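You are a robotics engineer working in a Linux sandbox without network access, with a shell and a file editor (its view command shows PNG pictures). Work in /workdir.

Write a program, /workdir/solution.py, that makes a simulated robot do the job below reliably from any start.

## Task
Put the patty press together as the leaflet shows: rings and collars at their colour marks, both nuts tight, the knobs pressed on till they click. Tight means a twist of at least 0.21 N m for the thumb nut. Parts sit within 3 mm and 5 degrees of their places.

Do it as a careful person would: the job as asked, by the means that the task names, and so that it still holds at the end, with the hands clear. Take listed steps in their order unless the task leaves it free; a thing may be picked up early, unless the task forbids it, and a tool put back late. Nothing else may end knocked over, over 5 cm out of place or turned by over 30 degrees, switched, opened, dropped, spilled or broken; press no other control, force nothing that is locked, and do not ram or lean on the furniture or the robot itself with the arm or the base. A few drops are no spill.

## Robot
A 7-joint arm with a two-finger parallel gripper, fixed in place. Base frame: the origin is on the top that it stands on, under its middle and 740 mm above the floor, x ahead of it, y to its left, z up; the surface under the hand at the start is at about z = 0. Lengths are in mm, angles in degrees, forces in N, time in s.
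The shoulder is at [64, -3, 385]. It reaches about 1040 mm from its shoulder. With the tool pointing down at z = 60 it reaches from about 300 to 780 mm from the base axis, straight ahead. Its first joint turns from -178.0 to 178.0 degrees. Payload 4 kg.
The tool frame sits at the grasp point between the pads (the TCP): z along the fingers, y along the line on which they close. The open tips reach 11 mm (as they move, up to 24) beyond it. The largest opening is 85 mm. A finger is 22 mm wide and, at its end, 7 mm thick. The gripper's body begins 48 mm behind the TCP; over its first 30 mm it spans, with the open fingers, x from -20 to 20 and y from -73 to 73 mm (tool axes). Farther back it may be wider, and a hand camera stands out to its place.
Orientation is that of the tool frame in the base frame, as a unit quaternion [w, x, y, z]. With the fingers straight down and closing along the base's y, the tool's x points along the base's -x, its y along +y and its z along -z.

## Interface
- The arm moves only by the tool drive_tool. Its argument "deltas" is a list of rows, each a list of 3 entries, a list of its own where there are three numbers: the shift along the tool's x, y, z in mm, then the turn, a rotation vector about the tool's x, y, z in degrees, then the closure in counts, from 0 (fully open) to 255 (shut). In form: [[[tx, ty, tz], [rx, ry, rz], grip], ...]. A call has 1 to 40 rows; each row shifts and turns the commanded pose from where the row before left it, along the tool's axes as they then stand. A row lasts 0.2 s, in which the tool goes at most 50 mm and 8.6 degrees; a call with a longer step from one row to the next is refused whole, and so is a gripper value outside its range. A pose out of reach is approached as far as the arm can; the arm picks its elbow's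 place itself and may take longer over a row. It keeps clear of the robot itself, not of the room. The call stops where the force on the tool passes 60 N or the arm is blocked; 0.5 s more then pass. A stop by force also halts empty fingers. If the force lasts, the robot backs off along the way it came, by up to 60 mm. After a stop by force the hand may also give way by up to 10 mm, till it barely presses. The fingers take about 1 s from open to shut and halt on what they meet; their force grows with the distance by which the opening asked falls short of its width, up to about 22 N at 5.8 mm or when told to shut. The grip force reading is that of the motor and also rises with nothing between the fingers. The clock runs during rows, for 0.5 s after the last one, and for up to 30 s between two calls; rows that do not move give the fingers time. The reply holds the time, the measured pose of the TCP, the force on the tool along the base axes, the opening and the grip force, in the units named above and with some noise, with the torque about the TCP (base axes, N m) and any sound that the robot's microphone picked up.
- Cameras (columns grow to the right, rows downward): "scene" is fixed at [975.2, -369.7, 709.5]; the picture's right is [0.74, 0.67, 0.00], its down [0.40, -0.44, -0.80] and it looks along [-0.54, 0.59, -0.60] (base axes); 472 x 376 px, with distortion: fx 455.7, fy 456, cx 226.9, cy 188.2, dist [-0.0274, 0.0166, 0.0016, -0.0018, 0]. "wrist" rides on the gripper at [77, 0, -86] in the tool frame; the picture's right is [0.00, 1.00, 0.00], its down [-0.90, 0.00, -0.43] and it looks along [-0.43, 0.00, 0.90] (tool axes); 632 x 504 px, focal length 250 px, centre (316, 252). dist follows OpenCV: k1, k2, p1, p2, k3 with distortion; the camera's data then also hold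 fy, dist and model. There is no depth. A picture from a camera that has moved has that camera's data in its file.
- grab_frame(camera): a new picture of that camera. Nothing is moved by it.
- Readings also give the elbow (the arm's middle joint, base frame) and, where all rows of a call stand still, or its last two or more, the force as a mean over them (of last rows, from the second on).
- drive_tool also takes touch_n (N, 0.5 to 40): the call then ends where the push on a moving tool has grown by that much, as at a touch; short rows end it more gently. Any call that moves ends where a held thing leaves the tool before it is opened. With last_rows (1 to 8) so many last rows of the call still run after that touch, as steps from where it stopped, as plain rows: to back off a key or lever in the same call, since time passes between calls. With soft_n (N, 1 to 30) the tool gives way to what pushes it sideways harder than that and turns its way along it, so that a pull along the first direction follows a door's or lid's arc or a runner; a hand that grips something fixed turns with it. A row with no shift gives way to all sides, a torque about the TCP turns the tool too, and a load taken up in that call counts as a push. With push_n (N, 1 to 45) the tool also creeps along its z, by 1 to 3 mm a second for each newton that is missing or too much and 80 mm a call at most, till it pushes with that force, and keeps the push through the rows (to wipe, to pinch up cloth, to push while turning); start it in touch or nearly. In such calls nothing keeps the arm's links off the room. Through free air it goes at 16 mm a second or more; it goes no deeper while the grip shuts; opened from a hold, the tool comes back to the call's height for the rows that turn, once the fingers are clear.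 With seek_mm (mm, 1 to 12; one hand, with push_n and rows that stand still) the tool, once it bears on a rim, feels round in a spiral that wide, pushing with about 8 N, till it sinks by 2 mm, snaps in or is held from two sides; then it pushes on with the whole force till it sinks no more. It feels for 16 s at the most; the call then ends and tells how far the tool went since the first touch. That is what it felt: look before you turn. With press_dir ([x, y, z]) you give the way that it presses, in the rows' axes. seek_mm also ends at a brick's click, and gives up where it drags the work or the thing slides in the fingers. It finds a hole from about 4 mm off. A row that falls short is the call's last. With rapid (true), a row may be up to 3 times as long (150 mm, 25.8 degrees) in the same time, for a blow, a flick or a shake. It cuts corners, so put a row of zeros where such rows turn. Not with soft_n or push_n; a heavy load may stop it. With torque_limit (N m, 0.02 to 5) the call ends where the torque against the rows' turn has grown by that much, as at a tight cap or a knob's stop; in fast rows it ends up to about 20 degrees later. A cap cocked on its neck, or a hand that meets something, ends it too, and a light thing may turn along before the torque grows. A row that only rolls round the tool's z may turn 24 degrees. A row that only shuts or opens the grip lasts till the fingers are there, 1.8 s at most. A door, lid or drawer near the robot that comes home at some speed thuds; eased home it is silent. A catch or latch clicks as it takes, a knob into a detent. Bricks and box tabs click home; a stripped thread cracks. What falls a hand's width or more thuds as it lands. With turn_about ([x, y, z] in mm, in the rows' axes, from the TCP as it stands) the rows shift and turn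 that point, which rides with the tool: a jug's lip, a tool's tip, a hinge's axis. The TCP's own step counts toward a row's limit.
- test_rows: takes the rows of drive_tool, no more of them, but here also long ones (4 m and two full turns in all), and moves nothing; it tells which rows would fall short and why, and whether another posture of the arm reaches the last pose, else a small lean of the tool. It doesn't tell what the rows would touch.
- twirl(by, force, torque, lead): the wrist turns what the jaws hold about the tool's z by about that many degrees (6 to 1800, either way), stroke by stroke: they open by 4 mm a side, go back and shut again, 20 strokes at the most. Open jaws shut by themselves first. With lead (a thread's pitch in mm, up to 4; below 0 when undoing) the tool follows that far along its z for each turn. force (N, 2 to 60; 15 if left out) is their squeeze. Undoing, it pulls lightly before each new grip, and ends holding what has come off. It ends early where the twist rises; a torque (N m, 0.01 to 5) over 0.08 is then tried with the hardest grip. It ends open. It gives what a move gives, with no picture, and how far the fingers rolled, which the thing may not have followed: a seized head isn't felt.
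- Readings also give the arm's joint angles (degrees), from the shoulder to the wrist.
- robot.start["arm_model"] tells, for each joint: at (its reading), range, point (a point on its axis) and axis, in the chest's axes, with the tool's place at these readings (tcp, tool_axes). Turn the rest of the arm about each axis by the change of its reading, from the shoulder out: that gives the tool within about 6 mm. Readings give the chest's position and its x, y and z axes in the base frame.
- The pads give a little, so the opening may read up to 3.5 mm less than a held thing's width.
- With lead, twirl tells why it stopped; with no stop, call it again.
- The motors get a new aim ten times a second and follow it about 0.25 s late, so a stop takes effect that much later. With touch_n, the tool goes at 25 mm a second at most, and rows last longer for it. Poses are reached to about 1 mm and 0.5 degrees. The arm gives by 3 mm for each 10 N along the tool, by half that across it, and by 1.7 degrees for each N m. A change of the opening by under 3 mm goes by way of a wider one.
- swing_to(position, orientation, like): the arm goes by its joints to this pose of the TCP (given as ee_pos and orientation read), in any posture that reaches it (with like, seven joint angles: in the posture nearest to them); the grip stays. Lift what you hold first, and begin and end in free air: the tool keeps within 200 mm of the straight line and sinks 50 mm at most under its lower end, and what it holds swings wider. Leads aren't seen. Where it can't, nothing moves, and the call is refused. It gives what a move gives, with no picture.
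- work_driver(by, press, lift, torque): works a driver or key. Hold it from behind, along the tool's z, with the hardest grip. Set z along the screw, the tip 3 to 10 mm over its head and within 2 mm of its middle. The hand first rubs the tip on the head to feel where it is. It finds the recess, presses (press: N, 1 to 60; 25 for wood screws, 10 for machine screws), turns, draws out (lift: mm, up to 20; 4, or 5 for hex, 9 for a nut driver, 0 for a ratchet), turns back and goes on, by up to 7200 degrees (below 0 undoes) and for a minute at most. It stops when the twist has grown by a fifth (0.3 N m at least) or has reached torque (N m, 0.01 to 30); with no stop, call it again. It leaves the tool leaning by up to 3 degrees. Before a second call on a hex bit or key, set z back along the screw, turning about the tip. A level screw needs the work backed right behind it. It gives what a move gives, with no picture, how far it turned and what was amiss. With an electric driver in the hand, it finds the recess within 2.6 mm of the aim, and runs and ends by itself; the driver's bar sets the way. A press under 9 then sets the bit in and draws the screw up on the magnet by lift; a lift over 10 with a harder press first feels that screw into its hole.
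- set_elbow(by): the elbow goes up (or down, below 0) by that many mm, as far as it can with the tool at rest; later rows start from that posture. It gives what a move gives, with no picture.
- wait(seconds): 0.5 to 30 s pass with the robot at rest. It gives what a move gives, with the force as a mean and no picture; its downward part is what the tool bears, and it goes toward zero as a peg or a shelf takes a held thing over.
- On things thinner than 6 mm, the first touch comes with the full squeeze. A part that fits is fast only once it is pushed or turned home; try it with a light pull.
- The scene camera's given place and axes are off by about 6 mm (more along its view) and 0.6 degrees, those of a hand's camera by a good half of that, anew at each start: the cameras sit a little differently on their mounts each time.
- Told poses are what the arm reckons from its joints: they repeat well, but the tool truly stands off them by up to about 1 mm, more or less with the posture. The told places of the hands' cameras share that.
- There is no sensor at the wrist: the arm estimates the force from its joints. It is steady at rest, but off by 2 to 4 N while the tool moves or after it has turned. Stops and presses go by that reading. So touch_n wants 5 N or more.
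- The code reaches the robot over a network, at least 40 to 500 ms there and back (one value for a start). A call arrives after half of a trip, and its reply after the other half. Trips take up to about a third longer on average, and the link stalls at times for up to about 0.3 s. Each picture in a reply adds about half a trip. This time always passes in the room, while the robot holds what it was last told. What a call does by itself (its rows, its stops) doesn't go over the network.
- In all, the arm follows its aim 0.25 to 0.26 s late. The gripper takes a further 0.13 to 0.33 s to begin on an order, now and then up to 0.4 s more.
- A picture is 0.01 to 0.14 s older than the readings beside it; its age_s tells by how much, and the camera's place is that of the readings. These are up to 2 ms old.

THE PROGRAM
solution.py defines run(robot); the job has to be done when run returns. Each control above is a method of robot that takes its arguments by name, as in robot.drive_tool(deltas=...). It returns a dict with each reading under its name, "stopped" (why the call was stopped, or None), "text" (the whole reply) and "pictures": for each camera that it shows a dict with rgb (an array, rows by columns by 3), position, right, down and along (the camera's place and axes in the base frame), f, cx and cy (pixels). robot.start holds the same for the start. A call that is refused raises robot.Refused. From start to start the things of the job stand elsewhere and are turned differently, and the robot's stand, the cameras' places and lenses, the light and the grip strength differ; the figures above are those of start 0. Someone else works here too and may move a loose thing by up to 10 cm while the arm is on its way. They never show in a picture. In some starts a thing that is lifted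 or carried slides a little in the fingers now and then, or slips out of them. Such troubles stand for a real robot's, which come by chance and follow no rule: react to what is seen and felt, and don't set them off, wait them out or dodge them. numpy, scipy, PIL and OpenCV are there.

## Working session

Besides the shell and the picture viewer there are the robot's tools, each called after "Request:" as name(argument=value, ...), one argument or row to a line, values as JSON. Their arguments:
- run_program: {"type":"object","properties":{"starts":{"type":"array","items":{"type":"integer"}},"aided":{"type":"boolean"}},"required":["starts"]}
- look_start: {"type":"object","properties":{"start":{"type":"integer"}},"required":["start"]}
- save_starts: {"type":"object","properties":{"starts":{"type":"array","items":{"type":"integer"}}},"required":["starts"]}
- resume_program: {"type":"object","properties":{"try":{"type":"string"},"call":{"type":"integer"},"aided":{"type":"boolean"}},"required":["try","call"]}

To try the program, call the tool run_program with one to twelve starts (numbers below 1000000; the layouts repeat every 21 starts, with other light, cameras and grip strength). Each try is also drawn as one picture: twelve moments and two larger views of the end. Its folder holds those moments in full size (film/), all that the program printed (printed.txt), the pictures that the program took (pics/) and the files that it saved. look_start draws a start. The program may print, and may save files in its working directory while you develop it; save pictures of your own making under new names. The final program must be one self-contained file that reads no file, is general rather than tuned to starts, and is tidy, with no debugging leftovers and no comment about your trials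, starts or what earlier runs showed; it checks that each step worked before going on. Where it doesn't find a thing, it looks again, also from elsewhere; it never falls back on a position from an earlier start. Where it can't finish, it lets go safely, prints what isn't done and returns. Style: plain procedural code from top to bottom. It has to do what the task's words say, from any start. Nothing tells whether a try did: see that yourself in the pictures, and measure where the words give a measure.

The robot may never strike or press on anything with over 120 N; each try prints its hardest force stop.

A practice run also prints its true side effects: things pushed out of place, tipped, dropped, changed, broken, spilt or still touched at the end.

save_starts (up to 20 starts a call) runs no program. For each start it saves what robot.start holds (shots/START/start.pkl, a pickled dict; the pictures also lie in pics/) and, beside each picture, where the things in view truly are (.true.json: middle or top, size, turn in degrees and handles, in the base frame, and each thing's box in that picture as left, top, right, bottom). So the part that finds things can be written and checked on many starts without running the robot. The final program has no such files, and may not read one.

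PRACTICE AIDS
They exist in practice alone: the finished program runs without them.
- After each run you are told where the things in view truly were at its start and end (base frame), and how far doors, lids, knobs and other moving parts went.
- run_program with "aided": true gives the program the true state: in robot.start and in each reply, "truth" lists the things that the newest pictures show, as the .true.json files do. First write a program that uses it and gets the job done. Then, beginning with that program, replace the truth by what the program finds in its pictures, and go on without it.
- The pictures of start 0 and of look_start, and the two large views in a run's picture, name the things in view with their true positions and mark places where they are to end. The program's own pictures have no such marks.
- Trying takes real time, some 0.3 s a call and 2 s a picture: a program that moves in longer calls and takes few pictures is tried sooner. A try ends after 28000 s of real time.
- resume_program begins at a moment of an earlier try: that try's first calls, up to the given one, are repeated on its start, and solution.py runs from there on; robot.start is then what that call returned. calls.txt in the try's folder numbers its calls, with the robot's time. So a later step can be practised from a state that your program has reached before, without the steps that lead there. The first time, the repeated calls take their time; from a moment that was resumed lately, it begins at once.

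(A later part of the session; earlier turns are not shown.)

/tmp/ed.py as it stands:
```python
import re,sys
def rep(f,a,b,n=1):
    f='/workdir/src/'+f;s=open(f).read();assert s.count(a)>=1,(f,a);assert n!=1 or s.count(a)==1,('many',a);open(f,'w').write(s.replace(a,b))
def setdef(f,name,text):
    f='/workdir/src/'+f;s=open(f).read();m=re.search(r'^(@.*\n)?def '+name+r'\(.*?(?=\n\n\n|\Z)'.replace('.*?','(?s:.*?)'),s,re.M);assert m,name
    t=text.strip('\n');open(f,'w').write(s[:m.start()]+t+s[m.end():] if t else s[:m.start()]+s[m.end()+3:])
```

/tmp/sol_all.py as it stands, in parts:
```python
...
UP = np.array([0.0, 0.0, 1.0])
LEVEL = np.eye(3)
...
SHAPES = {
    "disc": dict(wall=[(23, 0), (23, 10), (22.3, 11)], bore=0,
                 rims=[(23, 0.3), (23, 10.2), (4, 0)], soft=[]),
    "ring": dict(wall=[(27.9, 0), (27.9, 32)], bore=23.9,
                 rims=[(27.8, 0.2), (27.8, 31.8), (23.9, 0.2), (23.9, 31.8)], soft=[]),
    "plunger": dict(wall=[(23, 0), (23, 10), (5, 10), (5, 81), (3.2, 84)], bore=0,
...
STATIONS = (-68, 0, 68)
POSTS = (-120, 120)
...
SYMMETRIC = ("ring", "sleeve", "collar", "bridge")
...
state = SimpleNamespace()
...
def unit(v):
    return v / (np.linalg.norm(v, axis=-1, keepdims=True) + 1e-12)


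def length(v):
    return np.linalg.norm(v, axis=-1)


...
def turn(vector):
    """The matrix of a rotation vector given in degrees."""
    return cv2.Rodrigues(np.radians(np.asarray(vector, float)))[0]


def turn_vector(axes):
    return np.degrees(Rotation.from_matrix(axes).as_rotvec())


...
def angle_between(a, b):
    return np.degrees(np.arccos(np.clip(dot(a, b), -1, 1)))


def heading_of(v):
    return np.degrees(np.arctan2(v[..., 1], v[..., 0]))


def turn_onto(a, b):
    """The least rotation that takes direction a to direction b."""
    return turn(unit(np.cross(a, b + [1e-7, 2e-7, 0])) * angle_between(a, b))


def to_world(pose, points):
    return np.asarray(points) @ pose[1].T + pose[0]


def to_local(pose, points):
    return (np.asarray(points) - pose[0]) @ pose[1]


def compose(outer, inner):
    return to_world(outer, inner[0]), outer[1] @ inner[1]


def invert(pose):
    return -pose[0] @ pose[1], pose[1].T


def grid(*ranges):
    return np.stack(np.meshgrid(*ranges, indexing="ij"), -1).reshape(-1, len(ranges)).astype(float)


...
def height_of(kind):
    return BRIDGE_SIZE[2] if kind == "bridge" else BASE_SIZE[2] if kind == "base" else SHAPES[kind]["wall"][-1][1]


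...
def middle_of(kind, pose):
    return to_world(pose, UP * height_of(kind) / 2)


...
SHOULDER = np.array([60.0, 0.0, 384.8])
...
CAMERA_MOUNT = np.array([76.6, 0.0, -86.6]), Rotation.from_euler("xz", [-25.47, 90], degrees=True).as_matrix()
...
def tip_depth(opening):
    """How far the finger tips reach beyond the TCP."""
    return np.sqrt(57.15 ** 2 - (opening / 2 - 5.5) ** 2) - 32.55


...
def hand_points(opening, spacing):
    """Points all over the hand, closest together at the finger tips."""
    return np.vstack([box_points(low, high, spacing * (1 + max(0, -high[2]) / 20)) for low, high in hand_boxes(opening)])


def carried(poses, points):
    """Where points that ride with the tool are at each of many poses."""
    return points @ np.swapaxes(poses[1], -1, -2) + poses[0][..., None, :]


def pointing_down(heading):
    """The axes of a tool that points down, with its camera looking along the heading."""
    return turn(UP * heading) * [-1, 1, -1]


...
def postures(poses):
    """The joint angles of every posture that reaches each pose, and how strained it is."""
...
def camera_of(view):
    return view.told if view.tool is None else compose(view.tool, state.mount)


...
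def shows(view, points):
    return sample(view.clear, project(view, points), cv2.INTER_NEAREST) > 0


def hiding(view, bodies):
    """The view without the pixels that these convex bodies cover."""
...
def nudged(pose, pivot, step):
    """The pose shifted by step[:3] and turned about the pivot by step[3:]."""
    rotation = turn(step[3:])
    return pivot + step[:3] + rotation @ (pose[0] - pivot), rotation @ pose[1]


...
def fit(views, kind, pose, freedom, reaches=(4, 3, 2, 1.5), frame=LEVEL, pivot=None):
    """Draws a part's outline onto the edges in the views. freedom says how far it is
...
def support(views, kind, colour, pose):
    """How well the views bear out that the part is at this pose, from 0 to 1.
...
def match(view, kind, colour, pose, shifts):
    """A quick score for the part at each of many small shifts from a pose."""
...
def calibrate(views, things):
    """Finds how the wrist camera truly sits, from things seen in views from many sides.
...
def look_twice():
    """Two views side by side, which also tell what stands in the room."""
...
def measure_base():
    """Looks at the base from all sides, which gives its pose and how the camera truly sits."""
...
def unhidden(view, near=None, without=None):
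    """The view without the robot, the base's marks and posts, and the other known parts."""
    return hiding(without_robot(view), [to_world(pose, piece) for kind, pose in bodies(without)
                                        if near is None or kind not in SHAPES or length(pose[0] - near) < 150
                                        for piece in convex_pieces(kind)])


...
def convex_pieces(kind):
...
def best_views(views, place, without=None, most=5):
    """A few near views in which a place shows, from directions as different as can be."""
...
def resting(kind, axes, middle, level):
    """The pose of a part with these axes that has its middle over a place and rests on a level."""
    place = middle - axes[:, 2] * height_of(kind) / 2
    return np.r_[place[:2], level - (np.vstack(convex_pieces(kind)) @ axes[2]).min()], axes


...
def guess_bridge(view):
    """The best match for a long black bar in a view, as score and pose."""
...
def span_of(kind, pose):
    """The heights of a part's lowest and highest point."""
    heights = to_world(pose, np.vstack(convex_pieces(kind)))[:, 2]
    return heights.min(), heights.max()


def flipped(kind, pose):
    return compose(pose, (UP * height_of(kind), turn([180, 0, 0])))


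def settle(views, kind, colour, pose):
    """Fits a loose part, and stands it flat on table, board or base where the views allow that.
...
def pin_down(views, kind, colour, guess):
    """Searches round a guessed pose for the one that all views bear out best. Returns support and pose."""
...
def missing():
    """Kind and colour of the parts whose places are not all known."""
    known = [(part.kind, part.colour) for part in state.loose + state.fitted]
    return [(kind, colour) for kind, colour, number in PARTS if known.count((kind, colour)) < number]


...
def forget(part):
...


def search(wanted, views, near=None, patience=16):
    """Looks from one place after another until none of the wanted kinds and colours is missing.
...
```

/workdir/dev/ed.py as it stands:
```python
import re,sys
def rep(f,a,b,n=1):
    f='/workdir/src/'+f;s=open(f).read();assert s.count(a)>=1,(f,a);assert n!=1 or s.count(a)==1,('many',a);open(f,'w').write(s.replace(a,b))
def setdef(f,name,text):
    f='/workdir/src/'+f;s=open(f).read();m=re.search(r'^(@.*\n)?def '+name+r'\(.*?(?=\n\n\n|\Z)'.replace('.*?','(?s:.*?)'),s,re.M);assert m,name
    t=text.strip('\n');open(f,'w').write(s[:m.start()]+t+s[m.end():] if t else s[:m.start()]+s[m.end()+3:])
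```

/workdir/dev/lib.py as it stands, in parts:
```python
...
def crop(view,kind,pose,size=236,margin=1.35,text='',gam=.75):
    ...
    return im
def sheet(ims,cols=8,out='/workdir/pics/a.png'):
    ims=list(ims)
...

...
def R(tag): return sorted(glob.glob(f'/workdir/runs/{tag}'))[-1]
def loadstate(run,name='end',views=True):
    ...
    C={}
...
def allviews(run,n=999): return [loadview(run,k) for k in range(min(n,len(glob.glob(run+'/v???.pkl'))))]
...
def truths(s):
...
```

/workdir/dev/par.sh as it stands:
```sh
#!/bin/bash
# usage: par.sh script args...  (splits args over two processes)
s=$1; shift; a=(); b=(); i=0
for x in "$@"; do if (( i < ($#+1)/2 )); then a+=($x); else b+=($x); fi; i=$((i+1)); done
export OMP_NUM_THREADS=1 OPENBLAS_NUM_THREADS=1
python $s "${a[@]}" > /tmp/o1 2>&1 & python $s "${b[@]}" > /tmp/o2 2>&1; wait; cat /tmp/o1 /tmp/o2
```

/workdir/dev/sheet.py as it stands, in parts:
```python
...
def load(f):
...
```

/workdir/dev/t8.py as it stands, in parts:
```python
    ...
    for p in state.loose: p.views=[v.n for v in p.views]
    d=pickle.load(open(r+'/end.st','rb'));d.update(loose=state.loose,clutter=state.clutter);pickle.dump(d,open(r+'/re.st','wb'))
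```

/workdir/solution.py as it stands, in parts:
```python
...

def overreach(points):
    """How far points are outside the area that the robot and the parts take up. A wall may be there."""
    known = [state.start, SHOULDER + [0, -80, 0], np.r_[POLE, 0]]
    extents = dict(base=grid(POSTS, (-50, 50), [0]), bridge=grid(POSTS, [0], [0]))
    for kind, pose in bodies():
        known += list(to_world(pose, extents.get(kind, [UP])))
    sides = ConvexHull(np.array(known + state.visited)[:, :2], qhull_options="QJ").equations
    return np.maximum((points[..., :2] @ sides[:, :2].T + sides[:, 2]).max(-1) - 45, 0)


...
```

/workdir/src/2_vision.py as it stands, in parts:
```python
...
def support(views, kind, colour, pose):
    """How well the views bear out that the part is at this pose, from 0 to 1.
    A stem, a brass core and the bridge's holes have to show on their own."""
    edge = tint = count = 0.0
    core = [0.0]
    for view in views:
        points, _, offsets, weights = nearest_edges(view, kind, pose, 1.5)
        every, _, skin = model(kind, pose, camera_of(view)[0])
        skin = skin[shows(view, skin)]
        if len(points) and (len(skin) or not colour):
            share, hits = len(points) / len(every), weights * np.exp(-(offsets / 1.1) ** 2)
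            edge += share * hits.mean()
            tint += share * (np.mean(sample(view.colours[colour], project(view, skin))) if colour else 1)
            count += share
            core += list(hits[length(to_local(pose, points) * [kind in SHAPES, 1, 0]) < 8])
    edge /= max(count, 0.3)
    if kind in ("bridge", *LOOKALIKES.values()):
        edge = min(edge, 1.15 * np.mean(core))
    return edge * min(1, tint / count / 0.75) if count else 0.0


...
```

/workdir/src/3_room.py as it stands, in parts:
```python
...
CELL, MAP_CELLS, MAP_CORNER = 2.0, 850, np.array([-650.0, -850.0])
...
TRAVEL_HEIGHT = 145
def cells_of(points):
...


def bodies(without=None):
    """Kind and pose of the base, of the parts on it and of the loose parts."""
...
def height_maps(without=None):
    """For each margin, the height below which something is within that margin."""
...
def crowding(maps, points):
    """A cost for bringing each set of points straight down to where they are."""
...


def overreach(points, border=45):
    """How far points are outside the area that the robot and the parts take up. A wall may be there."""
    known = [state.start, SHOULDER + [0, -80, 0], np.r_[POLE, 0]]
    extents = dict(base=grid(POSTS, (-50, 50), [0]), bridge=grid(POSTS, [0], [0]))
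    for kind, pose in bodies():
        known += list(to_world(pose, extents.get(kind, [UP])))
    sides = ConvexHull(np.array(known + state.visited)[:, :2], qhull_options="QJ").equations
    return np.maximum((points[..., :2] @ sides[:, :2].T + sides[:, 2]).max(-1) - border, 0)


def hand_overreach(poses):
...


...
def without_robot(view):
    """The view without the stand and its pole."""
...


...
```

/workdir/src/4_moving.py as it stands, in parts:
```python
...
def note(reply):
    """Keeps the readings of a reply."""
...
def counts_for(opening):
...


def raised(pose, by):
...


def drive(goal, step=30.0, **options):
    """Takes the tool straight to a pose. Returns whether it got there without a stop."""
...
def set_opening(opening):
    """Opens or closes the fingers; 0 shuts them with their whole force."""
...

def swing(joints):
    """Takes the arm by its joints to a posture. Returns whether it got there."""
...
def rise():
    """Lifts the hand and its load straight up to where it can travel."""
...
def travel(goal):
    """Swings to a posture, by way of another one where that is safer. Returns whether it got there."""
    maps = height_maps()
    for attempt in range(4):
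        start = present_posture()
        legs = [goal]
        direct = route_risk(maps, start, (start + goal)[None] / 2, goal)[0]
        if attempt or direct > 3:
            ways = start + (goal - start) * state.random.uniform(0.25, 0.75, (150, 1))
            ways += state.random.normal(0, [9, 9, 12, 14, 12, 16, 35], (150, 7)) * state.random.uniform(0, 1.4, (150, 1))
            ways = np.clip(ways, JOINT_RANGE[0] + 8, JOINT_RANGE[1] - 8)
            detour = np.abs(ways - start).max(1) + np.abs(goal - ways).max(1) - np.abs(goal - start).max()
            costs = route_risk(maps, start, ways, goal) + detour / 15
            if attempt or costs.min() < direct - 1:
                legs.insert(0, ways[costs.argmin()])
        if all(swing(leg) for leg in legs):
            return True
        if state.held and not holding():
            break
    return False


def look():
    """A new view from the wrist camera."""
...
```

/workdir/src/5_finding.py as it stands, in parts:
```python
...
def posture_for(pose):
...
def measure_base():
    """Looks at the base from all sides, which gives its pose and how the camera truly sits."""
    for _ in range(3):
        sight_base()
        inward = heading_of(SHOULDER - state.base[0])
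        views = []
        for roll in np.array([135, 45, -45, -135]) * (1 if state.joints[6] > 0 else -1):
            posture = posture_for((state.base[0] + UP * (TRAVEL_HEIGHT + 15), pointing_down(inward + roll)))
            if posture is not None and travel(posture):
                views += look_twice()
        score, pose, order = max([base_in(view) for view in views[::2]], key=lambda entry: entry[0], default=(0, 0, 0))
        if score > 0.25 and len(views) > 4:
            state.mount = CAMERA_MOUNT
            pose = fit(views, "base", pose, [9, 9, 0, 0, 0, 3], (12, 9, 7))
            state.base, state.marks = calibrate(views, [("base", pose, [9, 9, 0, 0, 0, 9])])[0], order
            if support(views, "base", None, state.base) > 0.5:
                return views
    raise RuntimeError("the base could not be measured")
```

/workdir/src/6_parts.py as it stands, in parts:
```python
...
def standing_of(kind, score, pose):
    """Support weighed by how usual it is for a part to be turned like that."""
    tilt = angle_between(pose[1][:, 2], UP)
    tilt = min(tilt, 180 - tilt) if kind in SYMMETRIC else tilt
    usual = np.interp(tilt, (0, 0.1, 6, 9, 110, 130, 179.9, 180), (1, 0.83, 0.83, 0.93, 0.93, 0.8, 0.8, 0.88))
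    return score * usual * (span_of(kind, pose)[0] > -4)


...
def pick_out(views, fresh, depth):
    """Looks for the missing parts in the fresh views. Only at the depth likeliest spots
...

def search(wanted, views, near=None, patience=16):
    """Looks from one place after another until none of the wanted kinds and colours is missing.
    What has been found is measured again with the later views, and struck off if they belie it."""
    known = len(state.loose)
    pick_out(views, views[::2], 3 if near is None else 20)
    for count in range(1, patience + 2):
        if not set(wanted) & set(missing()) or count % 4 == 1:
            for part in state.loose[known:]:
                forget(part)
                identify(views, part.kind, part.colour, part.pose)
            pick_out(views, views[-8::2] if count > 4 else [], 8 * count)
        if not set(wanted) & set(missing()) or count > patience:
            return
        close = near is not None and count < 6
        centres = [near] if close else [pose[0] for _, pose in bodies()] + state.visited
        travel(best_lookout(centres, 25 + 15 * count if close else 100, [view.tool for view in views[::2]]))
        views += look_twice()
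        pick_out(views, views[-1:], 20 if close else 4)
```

```bash
cd /workdir && cat > src/7_planning.py <<'E'
# ---------------------------------------------------------------- choosing a grip

# Width, middle of the wall that can be gripped, height of a grip from above, and its depth in the fingers.
GRIPS = dict(disc=(46, 5.5, 7, 4), ring=(56, 16, 24, 8), plunger=(10, 35, 68, 10), sleeve=(20, 29, 48, 10),
             bridge=(32, 5, 5, 5), nut=(29.3, 10.7, 11, 5), collar=(22, 7, 9, 5), knob=(30.5, 17.5, 17.5, 6.5))
PLAY = 12
LEANS = (0, 7, 15, 24, 34, 45, 55, 65, 90, 115, 125, 135, 146)
OUT_OF_THE_QUESTION = 150


@lru_cache(None)
def grips(kind):
    """The ways to grip a part, easiest first: cost, lean from its axis and the tool's pose in its axes."""
    width, middle, height, depth = GRIPS[kind]
    found = []
    for lean, less, aside in product({side * lean for lean in LEANS for side in (1, -1)}, (0, 0.5, 1), (0, -5, 5)):
        axes = turn([0, lean, 0]) @ pointing_down(0)
        contact = UP * (middle + (height - middle) * np.cos(np.radians(lean)))
        pad = [aside, 0, tip_depth(width) - depth + less * (depth - 1.5)]
        found.append((abs(lean) / 3.5 + 5 * less ** 2 + 3 * less + abs(aside) / 2, abs(lean), (contact - axes @ pad, axes)))
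    return sorted(found, key=lambda entry: entry[0])


@lru_cache(None)
def spins(kind):
    """The turns about its own axis that leave a part as it is."""
    return np.stack([turn(UP * angle) for angle in range(0, 360, 180 if kind == "bridge" else 9)])


def reaching(maps, kind, pose, grip):
    """The ways for the arm to hold a part at this pose with this grip, after coming from above:
    their costs, the tool's poses in the part's axes and the postures at the height of travel."""
    local = spins(kind) @ grip[0], spins(kind) @ grip[1]
    places, axes = to_world(pose, local[0]), pose[1] @ local[1]
    width = GRIPS[kind][0]
    cost = (axes[:, 2, 1] / 0.2) ** 2 + np.where((axes[:, 2, 2] < -0.4) & (np.abs(axes[:, 2, 1]) < 0.6), 0, np.inf)
    joints = np.zeros((len(cost), 7))
    keep = cost < OUT_OF_THE_QUESTION
    if keep.any():
        tips = hand_points(width, 3.0)
        points = carried((places[keep], axes[keep]), np.vstack([hand_points(width + PLAY, 4.0), tips[tips[:, 2] == tips[:, 2].max()]]))
        lowest = points[..., 2].min(1)
        cost[keep] += (crowding(maps, points) + np.interp(lowest, (0, 0.5, 2.5), (OUT_OF_THE_QUESTION, 8, 0))
                       + (hand_overreach((places[keep], axes[keep])) / 14) ** 2)
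        keep = cost < OUT_OF_THE_QUESTION
    if keep.any():
        lifts = np.linspace(0, TRAVEL_HEIGHT - span_of(kind, pose)[0], 3)[:, None]
        every, strain = postures(raised((places[keep], axes[keep]), lifts))
        strain = strain.max(0) + np.maximum(np.ptp(every, axis=0).max(-1) - 45, 0)
        cost[keep] += strain.min(1)
        joints[keep] = every[-1, np.arange(len(strain)), strain.argmin(1)]
    return cost, local, joints


def way_cost(start, goal):
    return np.abs(goal - start).max(-1) / 60


def best_move(part, target, most_lean):
    """The easiest way to pick a part up so that it can be put at a target pose, or None."""
    maps, best = height_maps(part), None
    poses = [part.pose, flipped(part.kind, part.pose)] if part.kind in SYMMETRIC else [part.pose]
    for (cost, lean, grip), pose in product(grips(part.kind), poses):
        bound = best.cost - 2 if best else OUT_OF_THE_QUESTION
        tilt = angle_between(pose[1][:, 2], UP)
        if lean > most_lean or cost > bound or max(abs(lean - tilt), abs(lean - angle_between(target[1][:, 2], UP))) > 66:
            continue
        picks, local, joints = reaching(maps, part.kind, pose, grip)
        picks += cost + way_cost(state.joints, joints)
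        if picks.min() < bound:
            puts, _, ends = reaching(maps, part.kind, target, grip)
            picks += (puts + way_cost(joints[:, None], ends)).min(1)
            k = picks.argmin()
            if picks[k] < bound + 1:
                best = SimpleNamespace(cost=picks[k], part=part, pose=pose, grip=(local[0][k], local[1][k]),
                                       joints=joints[k], target=target)
    return best


def best_put(target):
    """The posture over a target from which the held part is best put there, and the part's pose then."""
    cost, _, joints = reaching(height_maps(), state.held.kind, target, invert(state.held.pose))
    k = (cost + way_cost(state.joints, joints)).argmin()
    if cost[k] < OUT_OF_THE_QUESTION:
        return joints[k], (target[0], target[1] @ spins(state.held.kind)[k])


def free_spot(kind, tilt):
    """A pose for a part just above the bare table, in easy reach and as far from all else as can be."""
    room = cv2.distanceTransform((height_maps()[2] == 0).astype(np.uint8), cv2.DIST_L2, 5) * CELL
    spots = SHOULDER * [1, 1, 0] + grid(np.arange(-560, 561, 10), np.arange(-560, 561, 10), [0])
    merit = (np.minimum(room[cells_of(spots)], 150 if kind == "bridge" else 75) - overreach(spots, 0)
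             - np.abs(length(spots - SHOULDER * [1, 1, 0]) - 380) / 5 - length(spots - state.base[0]) / 20)
    spot = spots[merit.argmax()]
    return resting(kind, turn(UP * (heading_of(spot - SHOULDER) + 90)) @ turn([0, tilt, 0]), spot, 3)


E
cat > src/8_handling.py <<'E'
# ---------------------------------------------------------------- picking up and putting down

# Heights of a part's foot where it begins to go on, and where it comes to rest.
HEIGHTS = dict(disc=(21, 14), ring=(25, 14), plunger=(46, 25), sleeve=(97, 14),
               bridge=(109, 72), nut=(97, 89.6), collar=(109, 82), knob=(109, 98))
STILL_THERE = 0.42
TOUCH = 8


def sight_again(part):
    """Measures a loose part from where the hand is. Returns whether it is still at its place."""
    view = unhidden(look(), part.pose[0], part)
    pose = fit([view], part.kind, part.pose, [3, 3, 1, 2, 2, 2], (7, 5, 4, 3, 2, 1.5))
    if length(pose[0] - part.pose[0]) > 5:
        return False
    part.views = [view] + part.views[:3]
    pose = fit([view], part.kind, settle(part.views, part.kind, part.colour, pose)[1], [2, 2, 0, 0, 0, 1])
    part.pose, part.score = pose, support([view], part.kind, part.colour, pose)
    return part.score > STILL_THERE


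def holding():
    return state.held is not None and -4.5 < state.opening - GRIPS[state.held.kind][0] < 2.5


def held_pose():
    return compose(state.tool, state.held.pose)


def measure_held(view, freedom):
    """Fits the held part to a view, and returns its support."""
    part = state.held
    pose = fit([view], part.kind, compose(view.tool, part.pose), freedom, frame=view.tool[1])
    part.pose = compose(invert(view.tool), pose)
    return support([view], part.kind, part.colour, pose)


def follow_held(view):
    """Finds out whether and how the held part has slid in the fingers. Returns whether it shows in them."""
    part, before = state.held, state.held.pose
    score = measure_held(view, [1, 0.3, 0, 0, 0, 0.3])
    if score > 0.8 * part.score and length(part.pose[0] - before[0]) < 0.6:
        return True
    shifts = grid(np.arange(-12, 12, 0.8), [0], np.arange(-12, 20, 0.8)) @ view.tool[1].T
    pad = UP * (tip_depth(state.opening) - GRIPS[part.kind][3])
    guesses, found = [], [(1.06 * score, part.pose)]
    for swung in range(-45, 46, 3):
        pose = compose(view.tool, nudged(before, pad, np.array([0, 0, 0, 0, swung, 0])))
        scores = match(view, part.kind, part.colour, pose, shifts)
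        guesses.append((scores.max() - abs(swung) / 500, (pose[0] + shifts[scores.argmax()], pose[1])))
    for _, pose in sorted(guesses, key=lambda entry: -entry[0])[:4]:
        for give in (0, 4):
            part.pose = compose(invert(view.tool), pose)
            score = measure_held(view, [4, 0.3, 4, 0, give, 0.3])
            found.append((score * (1 if np.allclose(part.pose[1][:, 2], before[1][:, 2], atol=0.004) else 0.94), part.pose))
    part.score, part.pose = max(found, key=lambda entry: entry[0])
    return part.score > 0.3


def pick_up(move):
    """Goes to a loose part, measures it on the way down, grips it and lifts it. Returns whether it is held."""
    part, width = move.part, GRIPS[move.part.kind][0]
    part.pose = move.pose
    if not (travel(move.joints) and sight_again(part)):
        return False
    state.grip = counts_for(width + PLAY)
    place, axes = compose(part.pose, move.grip)
    back = UP - axes[:, 1] * axes[2, 1]
    over = span_of(part.kind, part.pose)[1] + 10 - to_world((place, axes), hand_points(width, 12.0))[:, 2].min()
    if not (drive((place + back * over / back[2], axes), 20) and sight_again(part)):
        return False
    goal = compose(part.pose, move.grip)
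    if not drive(goal, 4, touch_n=TOUCH):
        if length(state.tool[0] - goal[0]) > 3:
            return False
        drive(raised(state.aim, 1.5))
    set_opening(0)
    forget(part)
    state.held, part.views = part, []
    pose = compose(invert(state.tool), part.pose)
    pad = UP * (tip_depth(width) - GRIPS[part.kind][3])
    contact = to_world(pose, UP * to_local(pose, pad)[2])
    straighten = turn_vector(turn_onto(pose[1][:, 2], unit(pose[1][:, 2] * [1, 0, 1])))
    part.pose = nudged(pose, contact, np.r_[0, -contact[1], 0, straighten])
    if not holding():
        return False
    leaning = abs(move.pose[1][2, 2]) < 0.99
    part.score = measure_held(look(), [2, 0.5, leaning, 0, 4 * leaning, 1])
    return rise() and holding()


def let_go():
    set_opening(GRIPS[state.held.kind][0] + PLAY)
    state.held = None


def tool_for(pose):
    """Where the tool has to be for the held part to be at a pose."""
    return compose(pose, invert(state.held.pose))


def set_down(target):
    """Puts the held part on the table. Returns whether it was let go there."""
    way = best_put(target)
    if not (way and travel(way[0]) and drive(tool_for(raised(way[1], 15)), 20)):
        return False
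    drive(tool_for(raised(way[1], -8)), 2, touch_n=6)
    let_go()
    return True


def put_aside():
    """Empties the hand without letting anything fall, and lifts it."""
    rise()
    if holding():
        tilt = angle_between(held_pose()[1][:, 2], UP)
        if not any(holding() and set_down(free_spot(state.held.kind, t)) for t in (0, tilt, 90)) and holding():
            drive(raised(state.aim, -span_of(state.held.kind, held_pose())[0] - 5), 4, touch_n=6)
    if state.held:
        let_go()
    rise()


def find_again(part, place):
    """Looks for a part that is no longer where it was known to be."""
    forget(part)
    rise()
    set_opening(70)
    search([(part.kind, part.colour)], look_twice(), place)


# ---------------------------------------------------------------- putting parts on the base

def follow_base(view):
    """Measures the base anew in a view. Returns whether it is still at its place."""
    others = bodies()[1:] + ([(state.held.kind, held_pose())] if state.held else [])
    view = hiding(without_robot(view), [to_world(pose, piece) for kind, pose in others for piece in convex_pieces(kind)])
    pose = fit([view], "base", state.base, [2, 2, 0, 0, 0, 0.5], (5, 3, 2, 1.5))
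    if support([view], "base", None, pose) < 0.35:
        return False
    state.base = pose
    return True


def fitted_at(kind, x):
    return next((part for part in state.fitted if part.kind == kind and abs(part.pose[0][0] - x) < 20), None)


def seat_of(kind, x):
    """Where a part belongs, in the base's axes. It is centred on the part that guides it."""
    guide = fitted_at(dict(ring="disc", plunger="ring", knob="collar").get(kind), x)
    return np.r_[guide.pose[0][:2] if guide else [x, 0], HEIGHTS[kind][1]], LEVEL


def insert(x):
    """Carries the held part to its place and lowers it home. Returns whether it got there."""
    kind = state.held.kind
    entry, home = HEIGHTS[kind]
    way = best_put(compose(state.base, seat_of(kind, x)))
    if not (way and travel(way[0]) and holding()):
        return False
    seat = compose(invert(state.base), way[1])
    for attempt in range(5):
        for height in (entry + 9, entry + 4)[attempt > 0:]:
            view = look()
            if not (holding() and follow_held(view)) or not follow_base(view) and height > entry + 4:
                return False
            if not drive(tool_for(raised(compose(state.base, seat), height - home)), 20):
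                return False
        state.heard = ""
        drive(raised(state.aim, home - entry - 8), 2.2, touch_n=TOUCH)
        if attempt > 1 and held_pose()[0][2] > home + 2:
            press(12, seek_mm=3)
            drive(raised(state.aim, home - held_pose()[0][2] - 4), 2.2, touch_n=TOUCH)
        if holding() and (held_pose()[0][2] < home + 2 or "snap" in state.heard):
            return True
        drive(raised(state.aim, max(entry - held_pose()[0][2], 0) + 8), 6)
    return False


def press(force, **options):
    """Pushes straight down with a force."""
    note(state.robot.drive_tool(deltas=[[[0, 0, 0], [0, 0, 0], state.grip]] * 8, push_n=force,
                                press_dir=(-UP @ state.aim[1]).tolist(), **options))
    state.aim = state.tool[0], state.aim[1]


def check_fitted(part, x):
    """Looks whether a part that was let go at its place sits there, and measures it."""
    view = look()
    follow_base(view)
    pose = fit([view], part.kind, compose(state.base, part.pose), [1.5, 1.5, 0, 0, 0, 0])
    part.pose, part.score = compose(invert(state.base), pose), support([view], part.kind, part.colour, pose)
    return part.score > 0.3 and length(part.pose[0][:2] - [x, 0]) < 3


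def put_in(kind, colour, x):
    """Fetches a part and puts it at its place. One that cannot go there as it lies is first stood on the table."""
    for _ in range(10):
        parts = [part for part in state.loose if (part.kind, part.colour) == (kind, colour)]
        if not parts:
            search([(kind, colour)], look_twice())
            parts = [part for part in state.loose if (part.kind, part.colour) == (kind, colour)]
        if not parts:
            raise RuntimeError(f"no {kind} was found")
        seat = compose(state.base, seat_of(kind, x))
        moves = [best_move(part, seat, 35 if kind == "bridge" else 25) for part in parts]
        move = min(filter(None, moves), key=lambda move: move.cost, default=None)
        if not move or move.cost > 45:
            other = best_move(move.part if move else parts[0], free_spot(kind, 0), 65)
            move = other if other and (not move or other.cost < move.cost - 20) else move
        move = move or best_move(parts[0], free_spot(kind, 90), 180)
        if not move:
            raise RuntimeError(f"the {kind} cannot be reached")
        part = move.part
        if pick_up(move) and (insert(x) if move.target is seat else set_down(move.target)) and state.held:
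            let_go()
            part.pose = seat_of(kind, x)
            state.fitted.append(part)
            rise()
            if check_fitted(part, x):
                return part
        put_aside()
        find_again(part, state.tool[0])
    raise RuntimeError(f"the {kind} could not be put at its place")


# ---------------------------------------------------------------- nuts and knobs

PITCH, NUT_HOME = 1.25, 82


def roll(angle, advance, opening):
    """Sets the fingers, then turns the hand about its own axis while it advances along it."""
    state.grip, count = counts_for(opening), int(abs(angle) / 24) + 1
    rows = [[[0, 0, 0], [0, 0, 0], state.grip]] + [[[0, 0, advance / count], [0, 0, angle / count], state.grip]] * count
    stopped = note(state.robot.drive_tool(deltas=rows))["stopped"]
    state.aim = state.tool if stopped else compose(state.aim, (UP * advance, turn(UP * angle)))
    return not stopped


def tighten(part):
    """Runs a nut down with a light grip in long strokes, then pulls it tight."""
    for _ in range(3):
        pose = compose(state.base, part.pose)
        cost, local, joints = reaching(height_maps(part), "nut", pose, grips("nut")[0][2])
        k = (cost + np.abs(joints[:, 6] + 20) / 10).argmin()
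        if not (cost[k] < OUT_OF_THE_QUESTION and travel(joints[k]) and check_fitted(part, part.pose[0][0])):
            continue
        state.grip = counts_for(39)
        goal = compose(compose(state.base, part.pose), (local[0][k], local[1][k]))
        drive(raised(goal, 14), 20)
        drive(goal, 4, touch_n=TOUCH)
        to_go = (part.pose[0][2] - NUT_HOME) / PITCH * 360
        while roll(-min(300, (150 - state.joints[6]) / 0.65), 0, 39) and to_go > 20:
            stroke = np.clip((92 - state.joints[0]) / 0.22, 60, min(to_go, 300))
            roll(stroke, stroke / 360 * PITCH, 26)
            to_go -= stroke
        for torque, most in ((0.3, 540), (0.26, 120), (0.235, 120)):
            stopped = note(state.robot.twirl(by=most, force=60, torque=torque, lead=PITCH))["stopped"]
            state.aim, state.grip = state.tool, counts_for(state.opening)
            if "rose to the torque" in (stopped or ""):
                break
        rise()
        part.pose = np.r_[part.pose[0][:2], NUT_HOME], LEVEL
        if check_fitted(part, part.pose[0][0]) and stopped:
            return
    raise RuntimeError("a nut could not be tightened")


E
cat > src/9_run.py <<'E'
# ---------------------------------------------------------------- the job

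def begin(robot):
    vars(state).clear()
    vars(state).update(robot=robot, random=np.random.default_rng(0), mount=CAMERA_MOUNT, heard="", grip=0,
                       base=None, marks=None, loose=[], fitted=[], held=None, visited=[],
                       clutter=np.zeros((0, 3)), board_votes=np.zeros((MAP_CELLS, MAP_CELLS), np.float32))
    note(robot.start)
    state.aim, state.start = state.tool, state.tool[0]


def steps():
    """Kind, colour and place along the base of every part, in the leaflet's order."""
    marked = list(zip(state.marks, STATIONS))
    return ([("disc", "pale", x) for x in STATIONS] + [("ring", colour, x) for colour, x in marked]
            + [("plunger", "pale", x) for x in STATIONS] + [("sleeve", "pale", x) for x in POSTS]
            + [("bridge", "black", 0)] + [("nut", "black", x) for x in POSTS]
            + [("collar", colour, x) for colour, x in marked] + [("knob", "black", x) for x in STATIONS])


def assemble():
    for kind, colour, x in steps():
        if not fitted_at(kind, x):
            part = put_in(kind, colour, x)
            if kind == "nut":
                tighten(part)


def run(robot):
    begin(robot)
    try:
        search(missing(), measure_base(), patience=10)
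        assemble()
    except (RuntimeError, robot.Refused) as trouble:
        print("Not done:", trouble)
    put_aside()
E
cd dev && python - <<'E'
from ed import *
rep('3_room.py','def overreach(points):','def overreach(points, border=45):')
rep('3_room.py','.max(-1) - 45, 0)','.max(-1) - border, 0)')
rep('4_moving.py','''        if all(swing(leg) for leg in legs):
            return True
''','''        if all(swing(leg) for leg in legs):
            return True
        if state.held and not holding():
            break
''')
E
```

```text
(no output)
```

```bash
cd /workdir/dev && cat > t10.py <<'E'
from lib import *
ims=[]
for s,kind,col,c,ax in ((11,'sleeve','pale',(48,527,21),None),(8,'bridge','black',(725,325,25),turn(UP*90)),(12,'collar','green',(232,479,11),LEVEL),(12,'plunger','pale',(-33,524,42),LEVEL),(17,'disc','pale',(183,128,6),None)):
    r=R(f'01[56]_start{s}');loadstate(r,'re',views=False);V=allviews(r,27);c=np.array(c,float)
    near=[p for p in state.loose if length(middle_of(p.kind,p.pose)-c)<15]
    for p in near: forget(p)
    g=near[0].pose if near else (c-UP*height_of(kind)/2,ax)
    W=best_views(V,g[0]+UP*8)
    sc,p=pin_down(W,kind,col,g);print(s,len(near),[v.n for v in W],sc,middle_of(kind,p),angle_between(p[1][:,2],UP),state.mount[0])
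    if kind=='bridge': print([(v.n,round(guess_bridge(unhidden(v))[0],2),guess_bridge(unhidden(v))[1][0][:2].round()) for v in V])
    ims+=[crop(v,kind,p,text=f'{s} {v.n} {support([v],kind,col,p):.2f}',margin=1.5) for v in W]
    while len(ims)%5: ims.append(ims[0]*0)
sheet(ims,5)
E
python t10.py
```

```text
11 1 [17, 14, 18] 0.4345534589745115 [ 48.47 522.96  24.6 ] 90.08748162924093 [ 79.74   2.31 -83.32]
8 0 [17, 25, 9, 4, 18] 0.46590625275010616 [725.31 325.47  22.5 ] 2.5711473218735534 [ 76.73   0.06 -87.22]
[(0, np.float32(0.85), array([719., 310.])), (1, np.float32(0.63), array([342., 453.])), (2, np.float32(0.42), array([279., 461.])), (3, np.float32(0.57), array([329., 451.])), (4, np.float32(0.58), array([332., 449.])), (5, np.float32(0.48), array([391., 456.])), (6, np.float32(0.61), array([352., 453.])), (7, np.float32(0.54), array([368., 447.])), (8, np.float32(0.47), array([308., 446.])), (9, np.float32(0.7), array([658., 508.])), (10, np.float32(0.59), array([718., 290.])), (11, np.float32(0.55), array([137., 530.])), (12, np.float32(0.53), array([128., 538.])), (13, np.float32(0.41), array([ -5., 537.])), (14, np.float32(0.45), array([  0., 480.])), (15, np.float32(0.72), array([104.,  33.])), (16, np.float32(0.75), array([105.,  35.])), (17, np.float32(0.93), array([725., 328.])), (18, np.float32(0.97), array([724., 329.])), (19, np.float32(0.58), array([-55., 480.])), (20, np.float32(0.56), array([-57., 482.])), (21, np.float32(0.54), array([-33., 485.])), (22, np.float32(0.51), array([-12., 486.])), (23, np.float32(0.5), array([286., 489.])), (24, np.float32(0.44), array([288., 492.])), (25, np.float32(0.91), array([724., 331.])), (26, np.float32(0.89), array([724., 333.]))]
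12 0 [9, 4, 8, 15, 1] 0.4923693856352654 [233.31 478.83  10.92] 28.685327606729764 [ 74.99   1.41 -88.17]
12 0 [6, 16, 2, 7, 15] 0.4250706441969646 [-34.49 525.01  42.  ] 2.831646840510158e-06 [ 74.99   1.41 -88.17]
17 1 [11, 12] 0.7319082417430991 [182.89 127.19   1.61] 9.583585410390605e-06 [ 73.84  -2.39 -87.33]
```

View /workdir/pics/a.png

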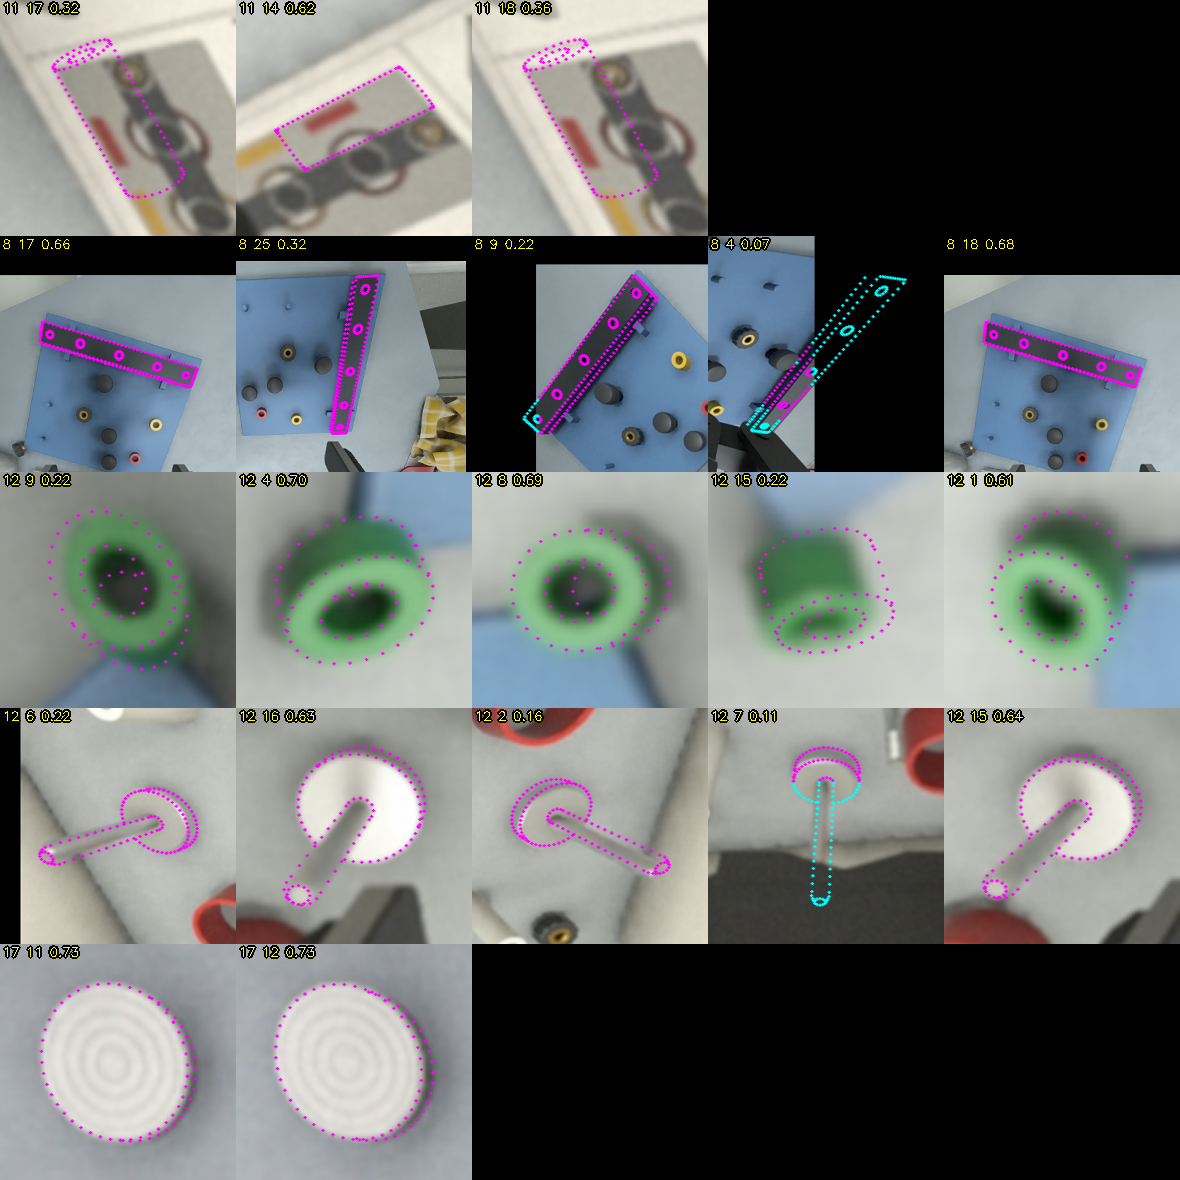

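```bash
cd /workdir/dev && cat > t12.py <<'E'
from lib import *
for s in map(int,sys.argv[1:]):
    r=R(f'01[56]_start{s}');loadstate(r,'end',views=False);V=allviews(r,20)
    p=pickle.load(open(r+'/v003.pkl','rb'))['picture']
    m0=state.mount;P=[q for q in state.loose if q.pose[1][2,2]>.99999 and q.kind!='bridge']
    def sup(poses): return np.mean([support([v for v in V if shows(v,x[0]) and length(camera_of(v)[0]-x[0])<400],q.kind,q.colour,x) for q,x in zip(P,poses)])
    s0=sup([q.pose for q in P]);t=time.time();b0=support(V[1:9],'base',None,state.base)
    poses=calibrate(V,[('base',state.base,[3,3,0,0,0,1])]+[(q.kind,q.pose,[3,3,0,0,0,0]) for q in P])
    tb=[c for n,c,t_ in truths(s) if n.endswith('base')][0]
    print(s,{k:v for k,v in p.items() if k not in('rgb','position','right','down','along','cx','cy','age_s')},'dm',state.mount[0]-m0[0],turn_vector(state.mount[1]@m0[1].T),f'sup {s0:.2f} {sup(poses[1:]):.2f} base {b0:.2f} {support(V[1:9],"base",None,poses[0]):.2f}',(poses[0][0]-state.base[0])[:2],f'{time.time()-t:.1f}s',flush=True)
E
./par.sh t12.py $(seq 0 20)
```

```text
0 {'f': 249.6} dm [-0.15 -0.24  0.17] [ 0.05  0.01 -0.32] sup 0.58 0.67 base 0.80 0.79 [0.03 0.02] 1.8s
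1 {'f': 249.6} dm [-0.27 -0.63 -0.5 ] [-0.03  0.1  -0.36] sup 0.62 0.71 base 0.78 0.77 [-0.03  0.03] 2.0s
2 {'f': 249.6} dm [-0.34 -0.55 -0.03] [-0.06  0.05 -0.22] sup 0.64 0.68 base 0.78 0.77 [0.01 0.08] 2.6s
3 {'f': 249.6} dm [-0.27  0.45 -0.32] [ 0.12  0.05 -0.01] sup 0.68 0.70 base 0.76 0.76 [-0. -0.] 2.2s
4 {'f': 249.6} dm [ 0.08 -0.23 -0.34] [-0.01  0.01 -0.11] sup 0.66 0.68 base 0.78 0.78 [ 0.05 -0.07] 2.5s
5 {'f': 249.6} dm [-0.12 -0.28  0.16] [ 0.01  0.01 -0.24] sup 0.63 0.67 base 0.78 0.77 [-0.07  0.01] 2.1s
6 {'f': 249.6} dm [-0.53  0.36  0.05] [ 0.1   0.09 -0.01] sup 0.70 0.72 base 0.78 0.77 [-0.    0.05] 2.2s
7 {'f': 249.6} dm [-0.03  0.47  0.09] [ 0.12 -0.02 -0.02] sup 0.70 0.71 base 0.81 0.80 [0.02 0.04] 2.6s
8 {'f': 249.6} dm [-0.08  0.49  0.09] [0.04 0.   0.26] sup 0.65 0.73 base 0.78 0.77 [-0.01  0.01] 1.8s
9 {'f': 249.6} dm [-0.2  -0.11 -0.11] [-0.06  0.04  0.05] sup 0.68 0.69 base 0.77 0.76 [-0.    0.02] 1.6s
10 {'f': 249.6} dm [ 0.05 -0.08  0.04] [-0.02 -0.02  0.04] sup 0.71 0.72 base 0.77 0.76 [ 0.02 -0.07] 1.5s
11 {'f': 249.6} dm [ 0.27 -0.25  0.16] [-0.05 -0.07 -0.01] sup 0.65 0.65 base 0.74 0.74 [ 0.02 -0.02] 2.0s
12 {'f': 249.6} dm [-0.03 -0.6   0.29] [-0.02 -0.02 -0.44] sup 0.58 0.67 base 0.77 0.76 [ 0.06 -0.04] 1.3s
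13 {'f': 249.6} dm [-0.6   0.05 -0.58] [-0.04  0.16  0.09] sup 0.65 0.62 base 0.74 0.73 [-0.01 -0.11] 1.3s
14 {'f': 249.6} dm [-0.11  0.06  0.24] [ 0.02  0.01 -0.03] sup 0.71 0.71 base 0.79 0.78 [-0.   -0.06] 2.3s
15 {'f': 249.6} dm [ 0.06 -0.05 -0.05] [-0.06 -0.    0.08] sup 0.66 0.68 base 0.77 0.77 [0.02 0.01] 2.1s
16 {'f': 249.6} dm [ 0.09  0.22 -0.32] [ 0.04 -0.02  0.01] sup 0.69 0.72 base 0.80 0.80 [ 0.02 -0.07] 1.5s
17 {'f': 249.6} dm [-0.36  0.05 -0.38] [ 0.02  0.08 -0.04] sup 0.68 0.68 base 0.78 0.77 [-0.05 -0.04] 1.5s
18 {'f': 249.6} dm [ 0.09 -0.25 -0.11] [ 0.03 -0.03 -0.24] sup 0.62 0.66 base 0.77 0.77 [-0.12  0.05] 1.4s
19 {'f': 249.6} dm [0.09 0.13 0.25] [-0.02 -0.04  0.1 ] sup 0.72 0.73 base 0.82 0.82 [ 0.02 -0.01] 1.3s
20 {'f': 249.6} dm [-0.59 -0.63 -0.07] [-0.12  0.14 -0.06] sup 0.59 0.60 base 0.71 0.70 [0.   0.07] 1.2s
```

```bash
cd /workdir/dev && python - <<'E'
from ed import *
rep('2_vision.py','''    core = [0.0]
''','''    cores = []
''')
rep('2_vision.py','''            core += list(hits[length(to_local(pose, points) * [kind in SHAPES, 1, 0]) < 8])
''','''            core = hits[length(to_local(pose, points) * [kind in SHAPES, 1, 0]) < 8]
            cores += [core.mean()] if len(core) > len(every) / 8 else []
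''')
rep('2_vision.py','1.15 * np.mean(core))','1.05 * np.mean(sorted(cores)[len(cores) // 2:] or [0]))')
rep('6_parts.py','''def search(wanted''','''def recalibrate(views):
    """Betters the camera's calibration with the parts that stand upright."""
    parts = [part for part in state.loose if part.kind in SHAPES and part.pose[1][2, 2] > 0.999999]
    things = [("base", state.base, [3, 3, 0, 0, 0, 1])] + [(part.kind, part.pose, [3, 3, 0, 0, 0, 0]) for part in parts]
    state.base, *poses = calibrate(views, things)
    for part, pose in zip(parts, poses):
        part.pose = pose


def search(wanted''')
rep('6_parts.py','''        views += look_twice()
        pick_out(views, views[-1:]''','''        views += look_twice()
        if not known and not state.fitted:
            recalibrate(views[::2])
        pick_out(views, views[-1:]''')
rep('5_finding.py','''            posture = posture_for((state.base[0] + UP * (TRAVEL_HEIGHT + 15), pointing_down(inward + roll)))
''','''            above = state.base[0] + turn(UP * inward) @ [0, roll / 2.5, TRAVEL_HEIGHT + 15]
            posture = posture_for((above, pointing_down(inward + roll)))
''')
rep('6_parts.py','''    return score * usual * (span_of(kind, pose)[0] > -4)''','''    return score * usual * (-4 < span_of(kind, pose)[0] < 26)''')
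E
sed -i 's/d.update(loose=state.loose,/d.update(loose=state.loose,mount=state.mount,base=state.base,/' t8.py; ./par.sh t8.py 0 1 8 11 12 13 15 18 20 3
cat > t13.py <<'E'
from lib import *
for s in map(int,sys.argv[1:]):
    r=R(f'01[56]_start{s}');loadstate(r,'re',views=False);out=[];t=time.time()
    for kind,colour,x in steps():
        parts=[p for p in state.loose if (p.kind,p.colour)==(kind,colour)]
        if not parts: out.append('NONE '+kind);continue
        seat=compose(state.base,seat_of(kind,x))
        moves=[best_move(p,seat,35 if kind=='bridge' else 25) for p in parts]
        m=min(filter(None,moves),key=lambda m:m.cost,default=None);txt=''
        lean=lambda m:round(angle_between(-m.grip[1][:,2],UP))
        part=m.part if m else parts[0]
        if not m or m.cost>45:
            o=best_move(part,free_spot(kind,0),65);txt=f'[{part.pose[0].round()} t{angle_between(part.pose[1][:,2],UP):.0f} via '+(f'{o.cost:.0f}L{lean(o)}]' if o else 'NO]')
        out.append(kind[:2]+(f'{m.cost:.0f}'+(f'L{lean(m)}' if lean(m) else '') if m else '--')+txt)
        if m: state.joints=m.joints
        forget(part);part.pose=seat_of(kind,x);state.fitted.append(part)
    print(s,f'{time.time()-t:.0f}s',*out,flush=True)
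E
./par.sh t13.py 0 12 
```

```text
0 [16] 16 33s [] min 0.58 
1 [14] 14 25s [] min 0.57 knob 0.78 e2.5 | brid 0.75 e2.6 | nut 0.64 e2.6 | knob 0.77 e2.5 | coll 0.72 t30 e2.9(t30) | coll 0.78 e2.3 | disc 0.73 e2.3 | plun 0.61 e2.6
8 [26] 26 52s [] min 0.57 nut 0.66 t42 [503. 474.  11.]
ran out 11 [18] 18 58s [('sleeve', 'pale')] min 0.52 coll 0.54 t91 e1.6(t90) | plun 0.60 t16 e1.0(t17)
12 [16] 16 31s [] min 0.52 coll 0.68 t30 e0.4(t30) | coll 0.64 t28 e0.4(t30)
13 [12] 16 25s [] min 0.50 slee 0.64 t88 [129. 529.  18.]
ran out 15 [26] 26 68s [('plunger', 'pale')] min 0.56 
18 [16] 16 34s [] min 0.56 slee 0.69 t65 e0.7(t65) | knob 0.65 t67 e0.9(t67)
20 [16] 16 34s [] min 0.54 slee 0.71 e2.1 | ring 0.65 e2.3
3 [20] 20 38s [] min 0.56 plun 0.59 e2.0 | coll 0.65 t29 e1.0(t31) | nut 0.59 t39 [576. 481.  12.]
0 11s di6 di13 di16L7 ri7L7 ri8L7 ri7L7 pl1 pl2 pl8 sl7 sl12L7 br8 nu2 nu6 co7 co7 co7 kn1 kn2 kn5
12 18s di11 di28L24 di43L15 ri8 ri22L24 ri12 pl4 pl14L24 pl19L7 sl13L7 sl8 br16L24 nu8 nu9 co29L24 co7 co30L15 kn4 kn5 kn7
```

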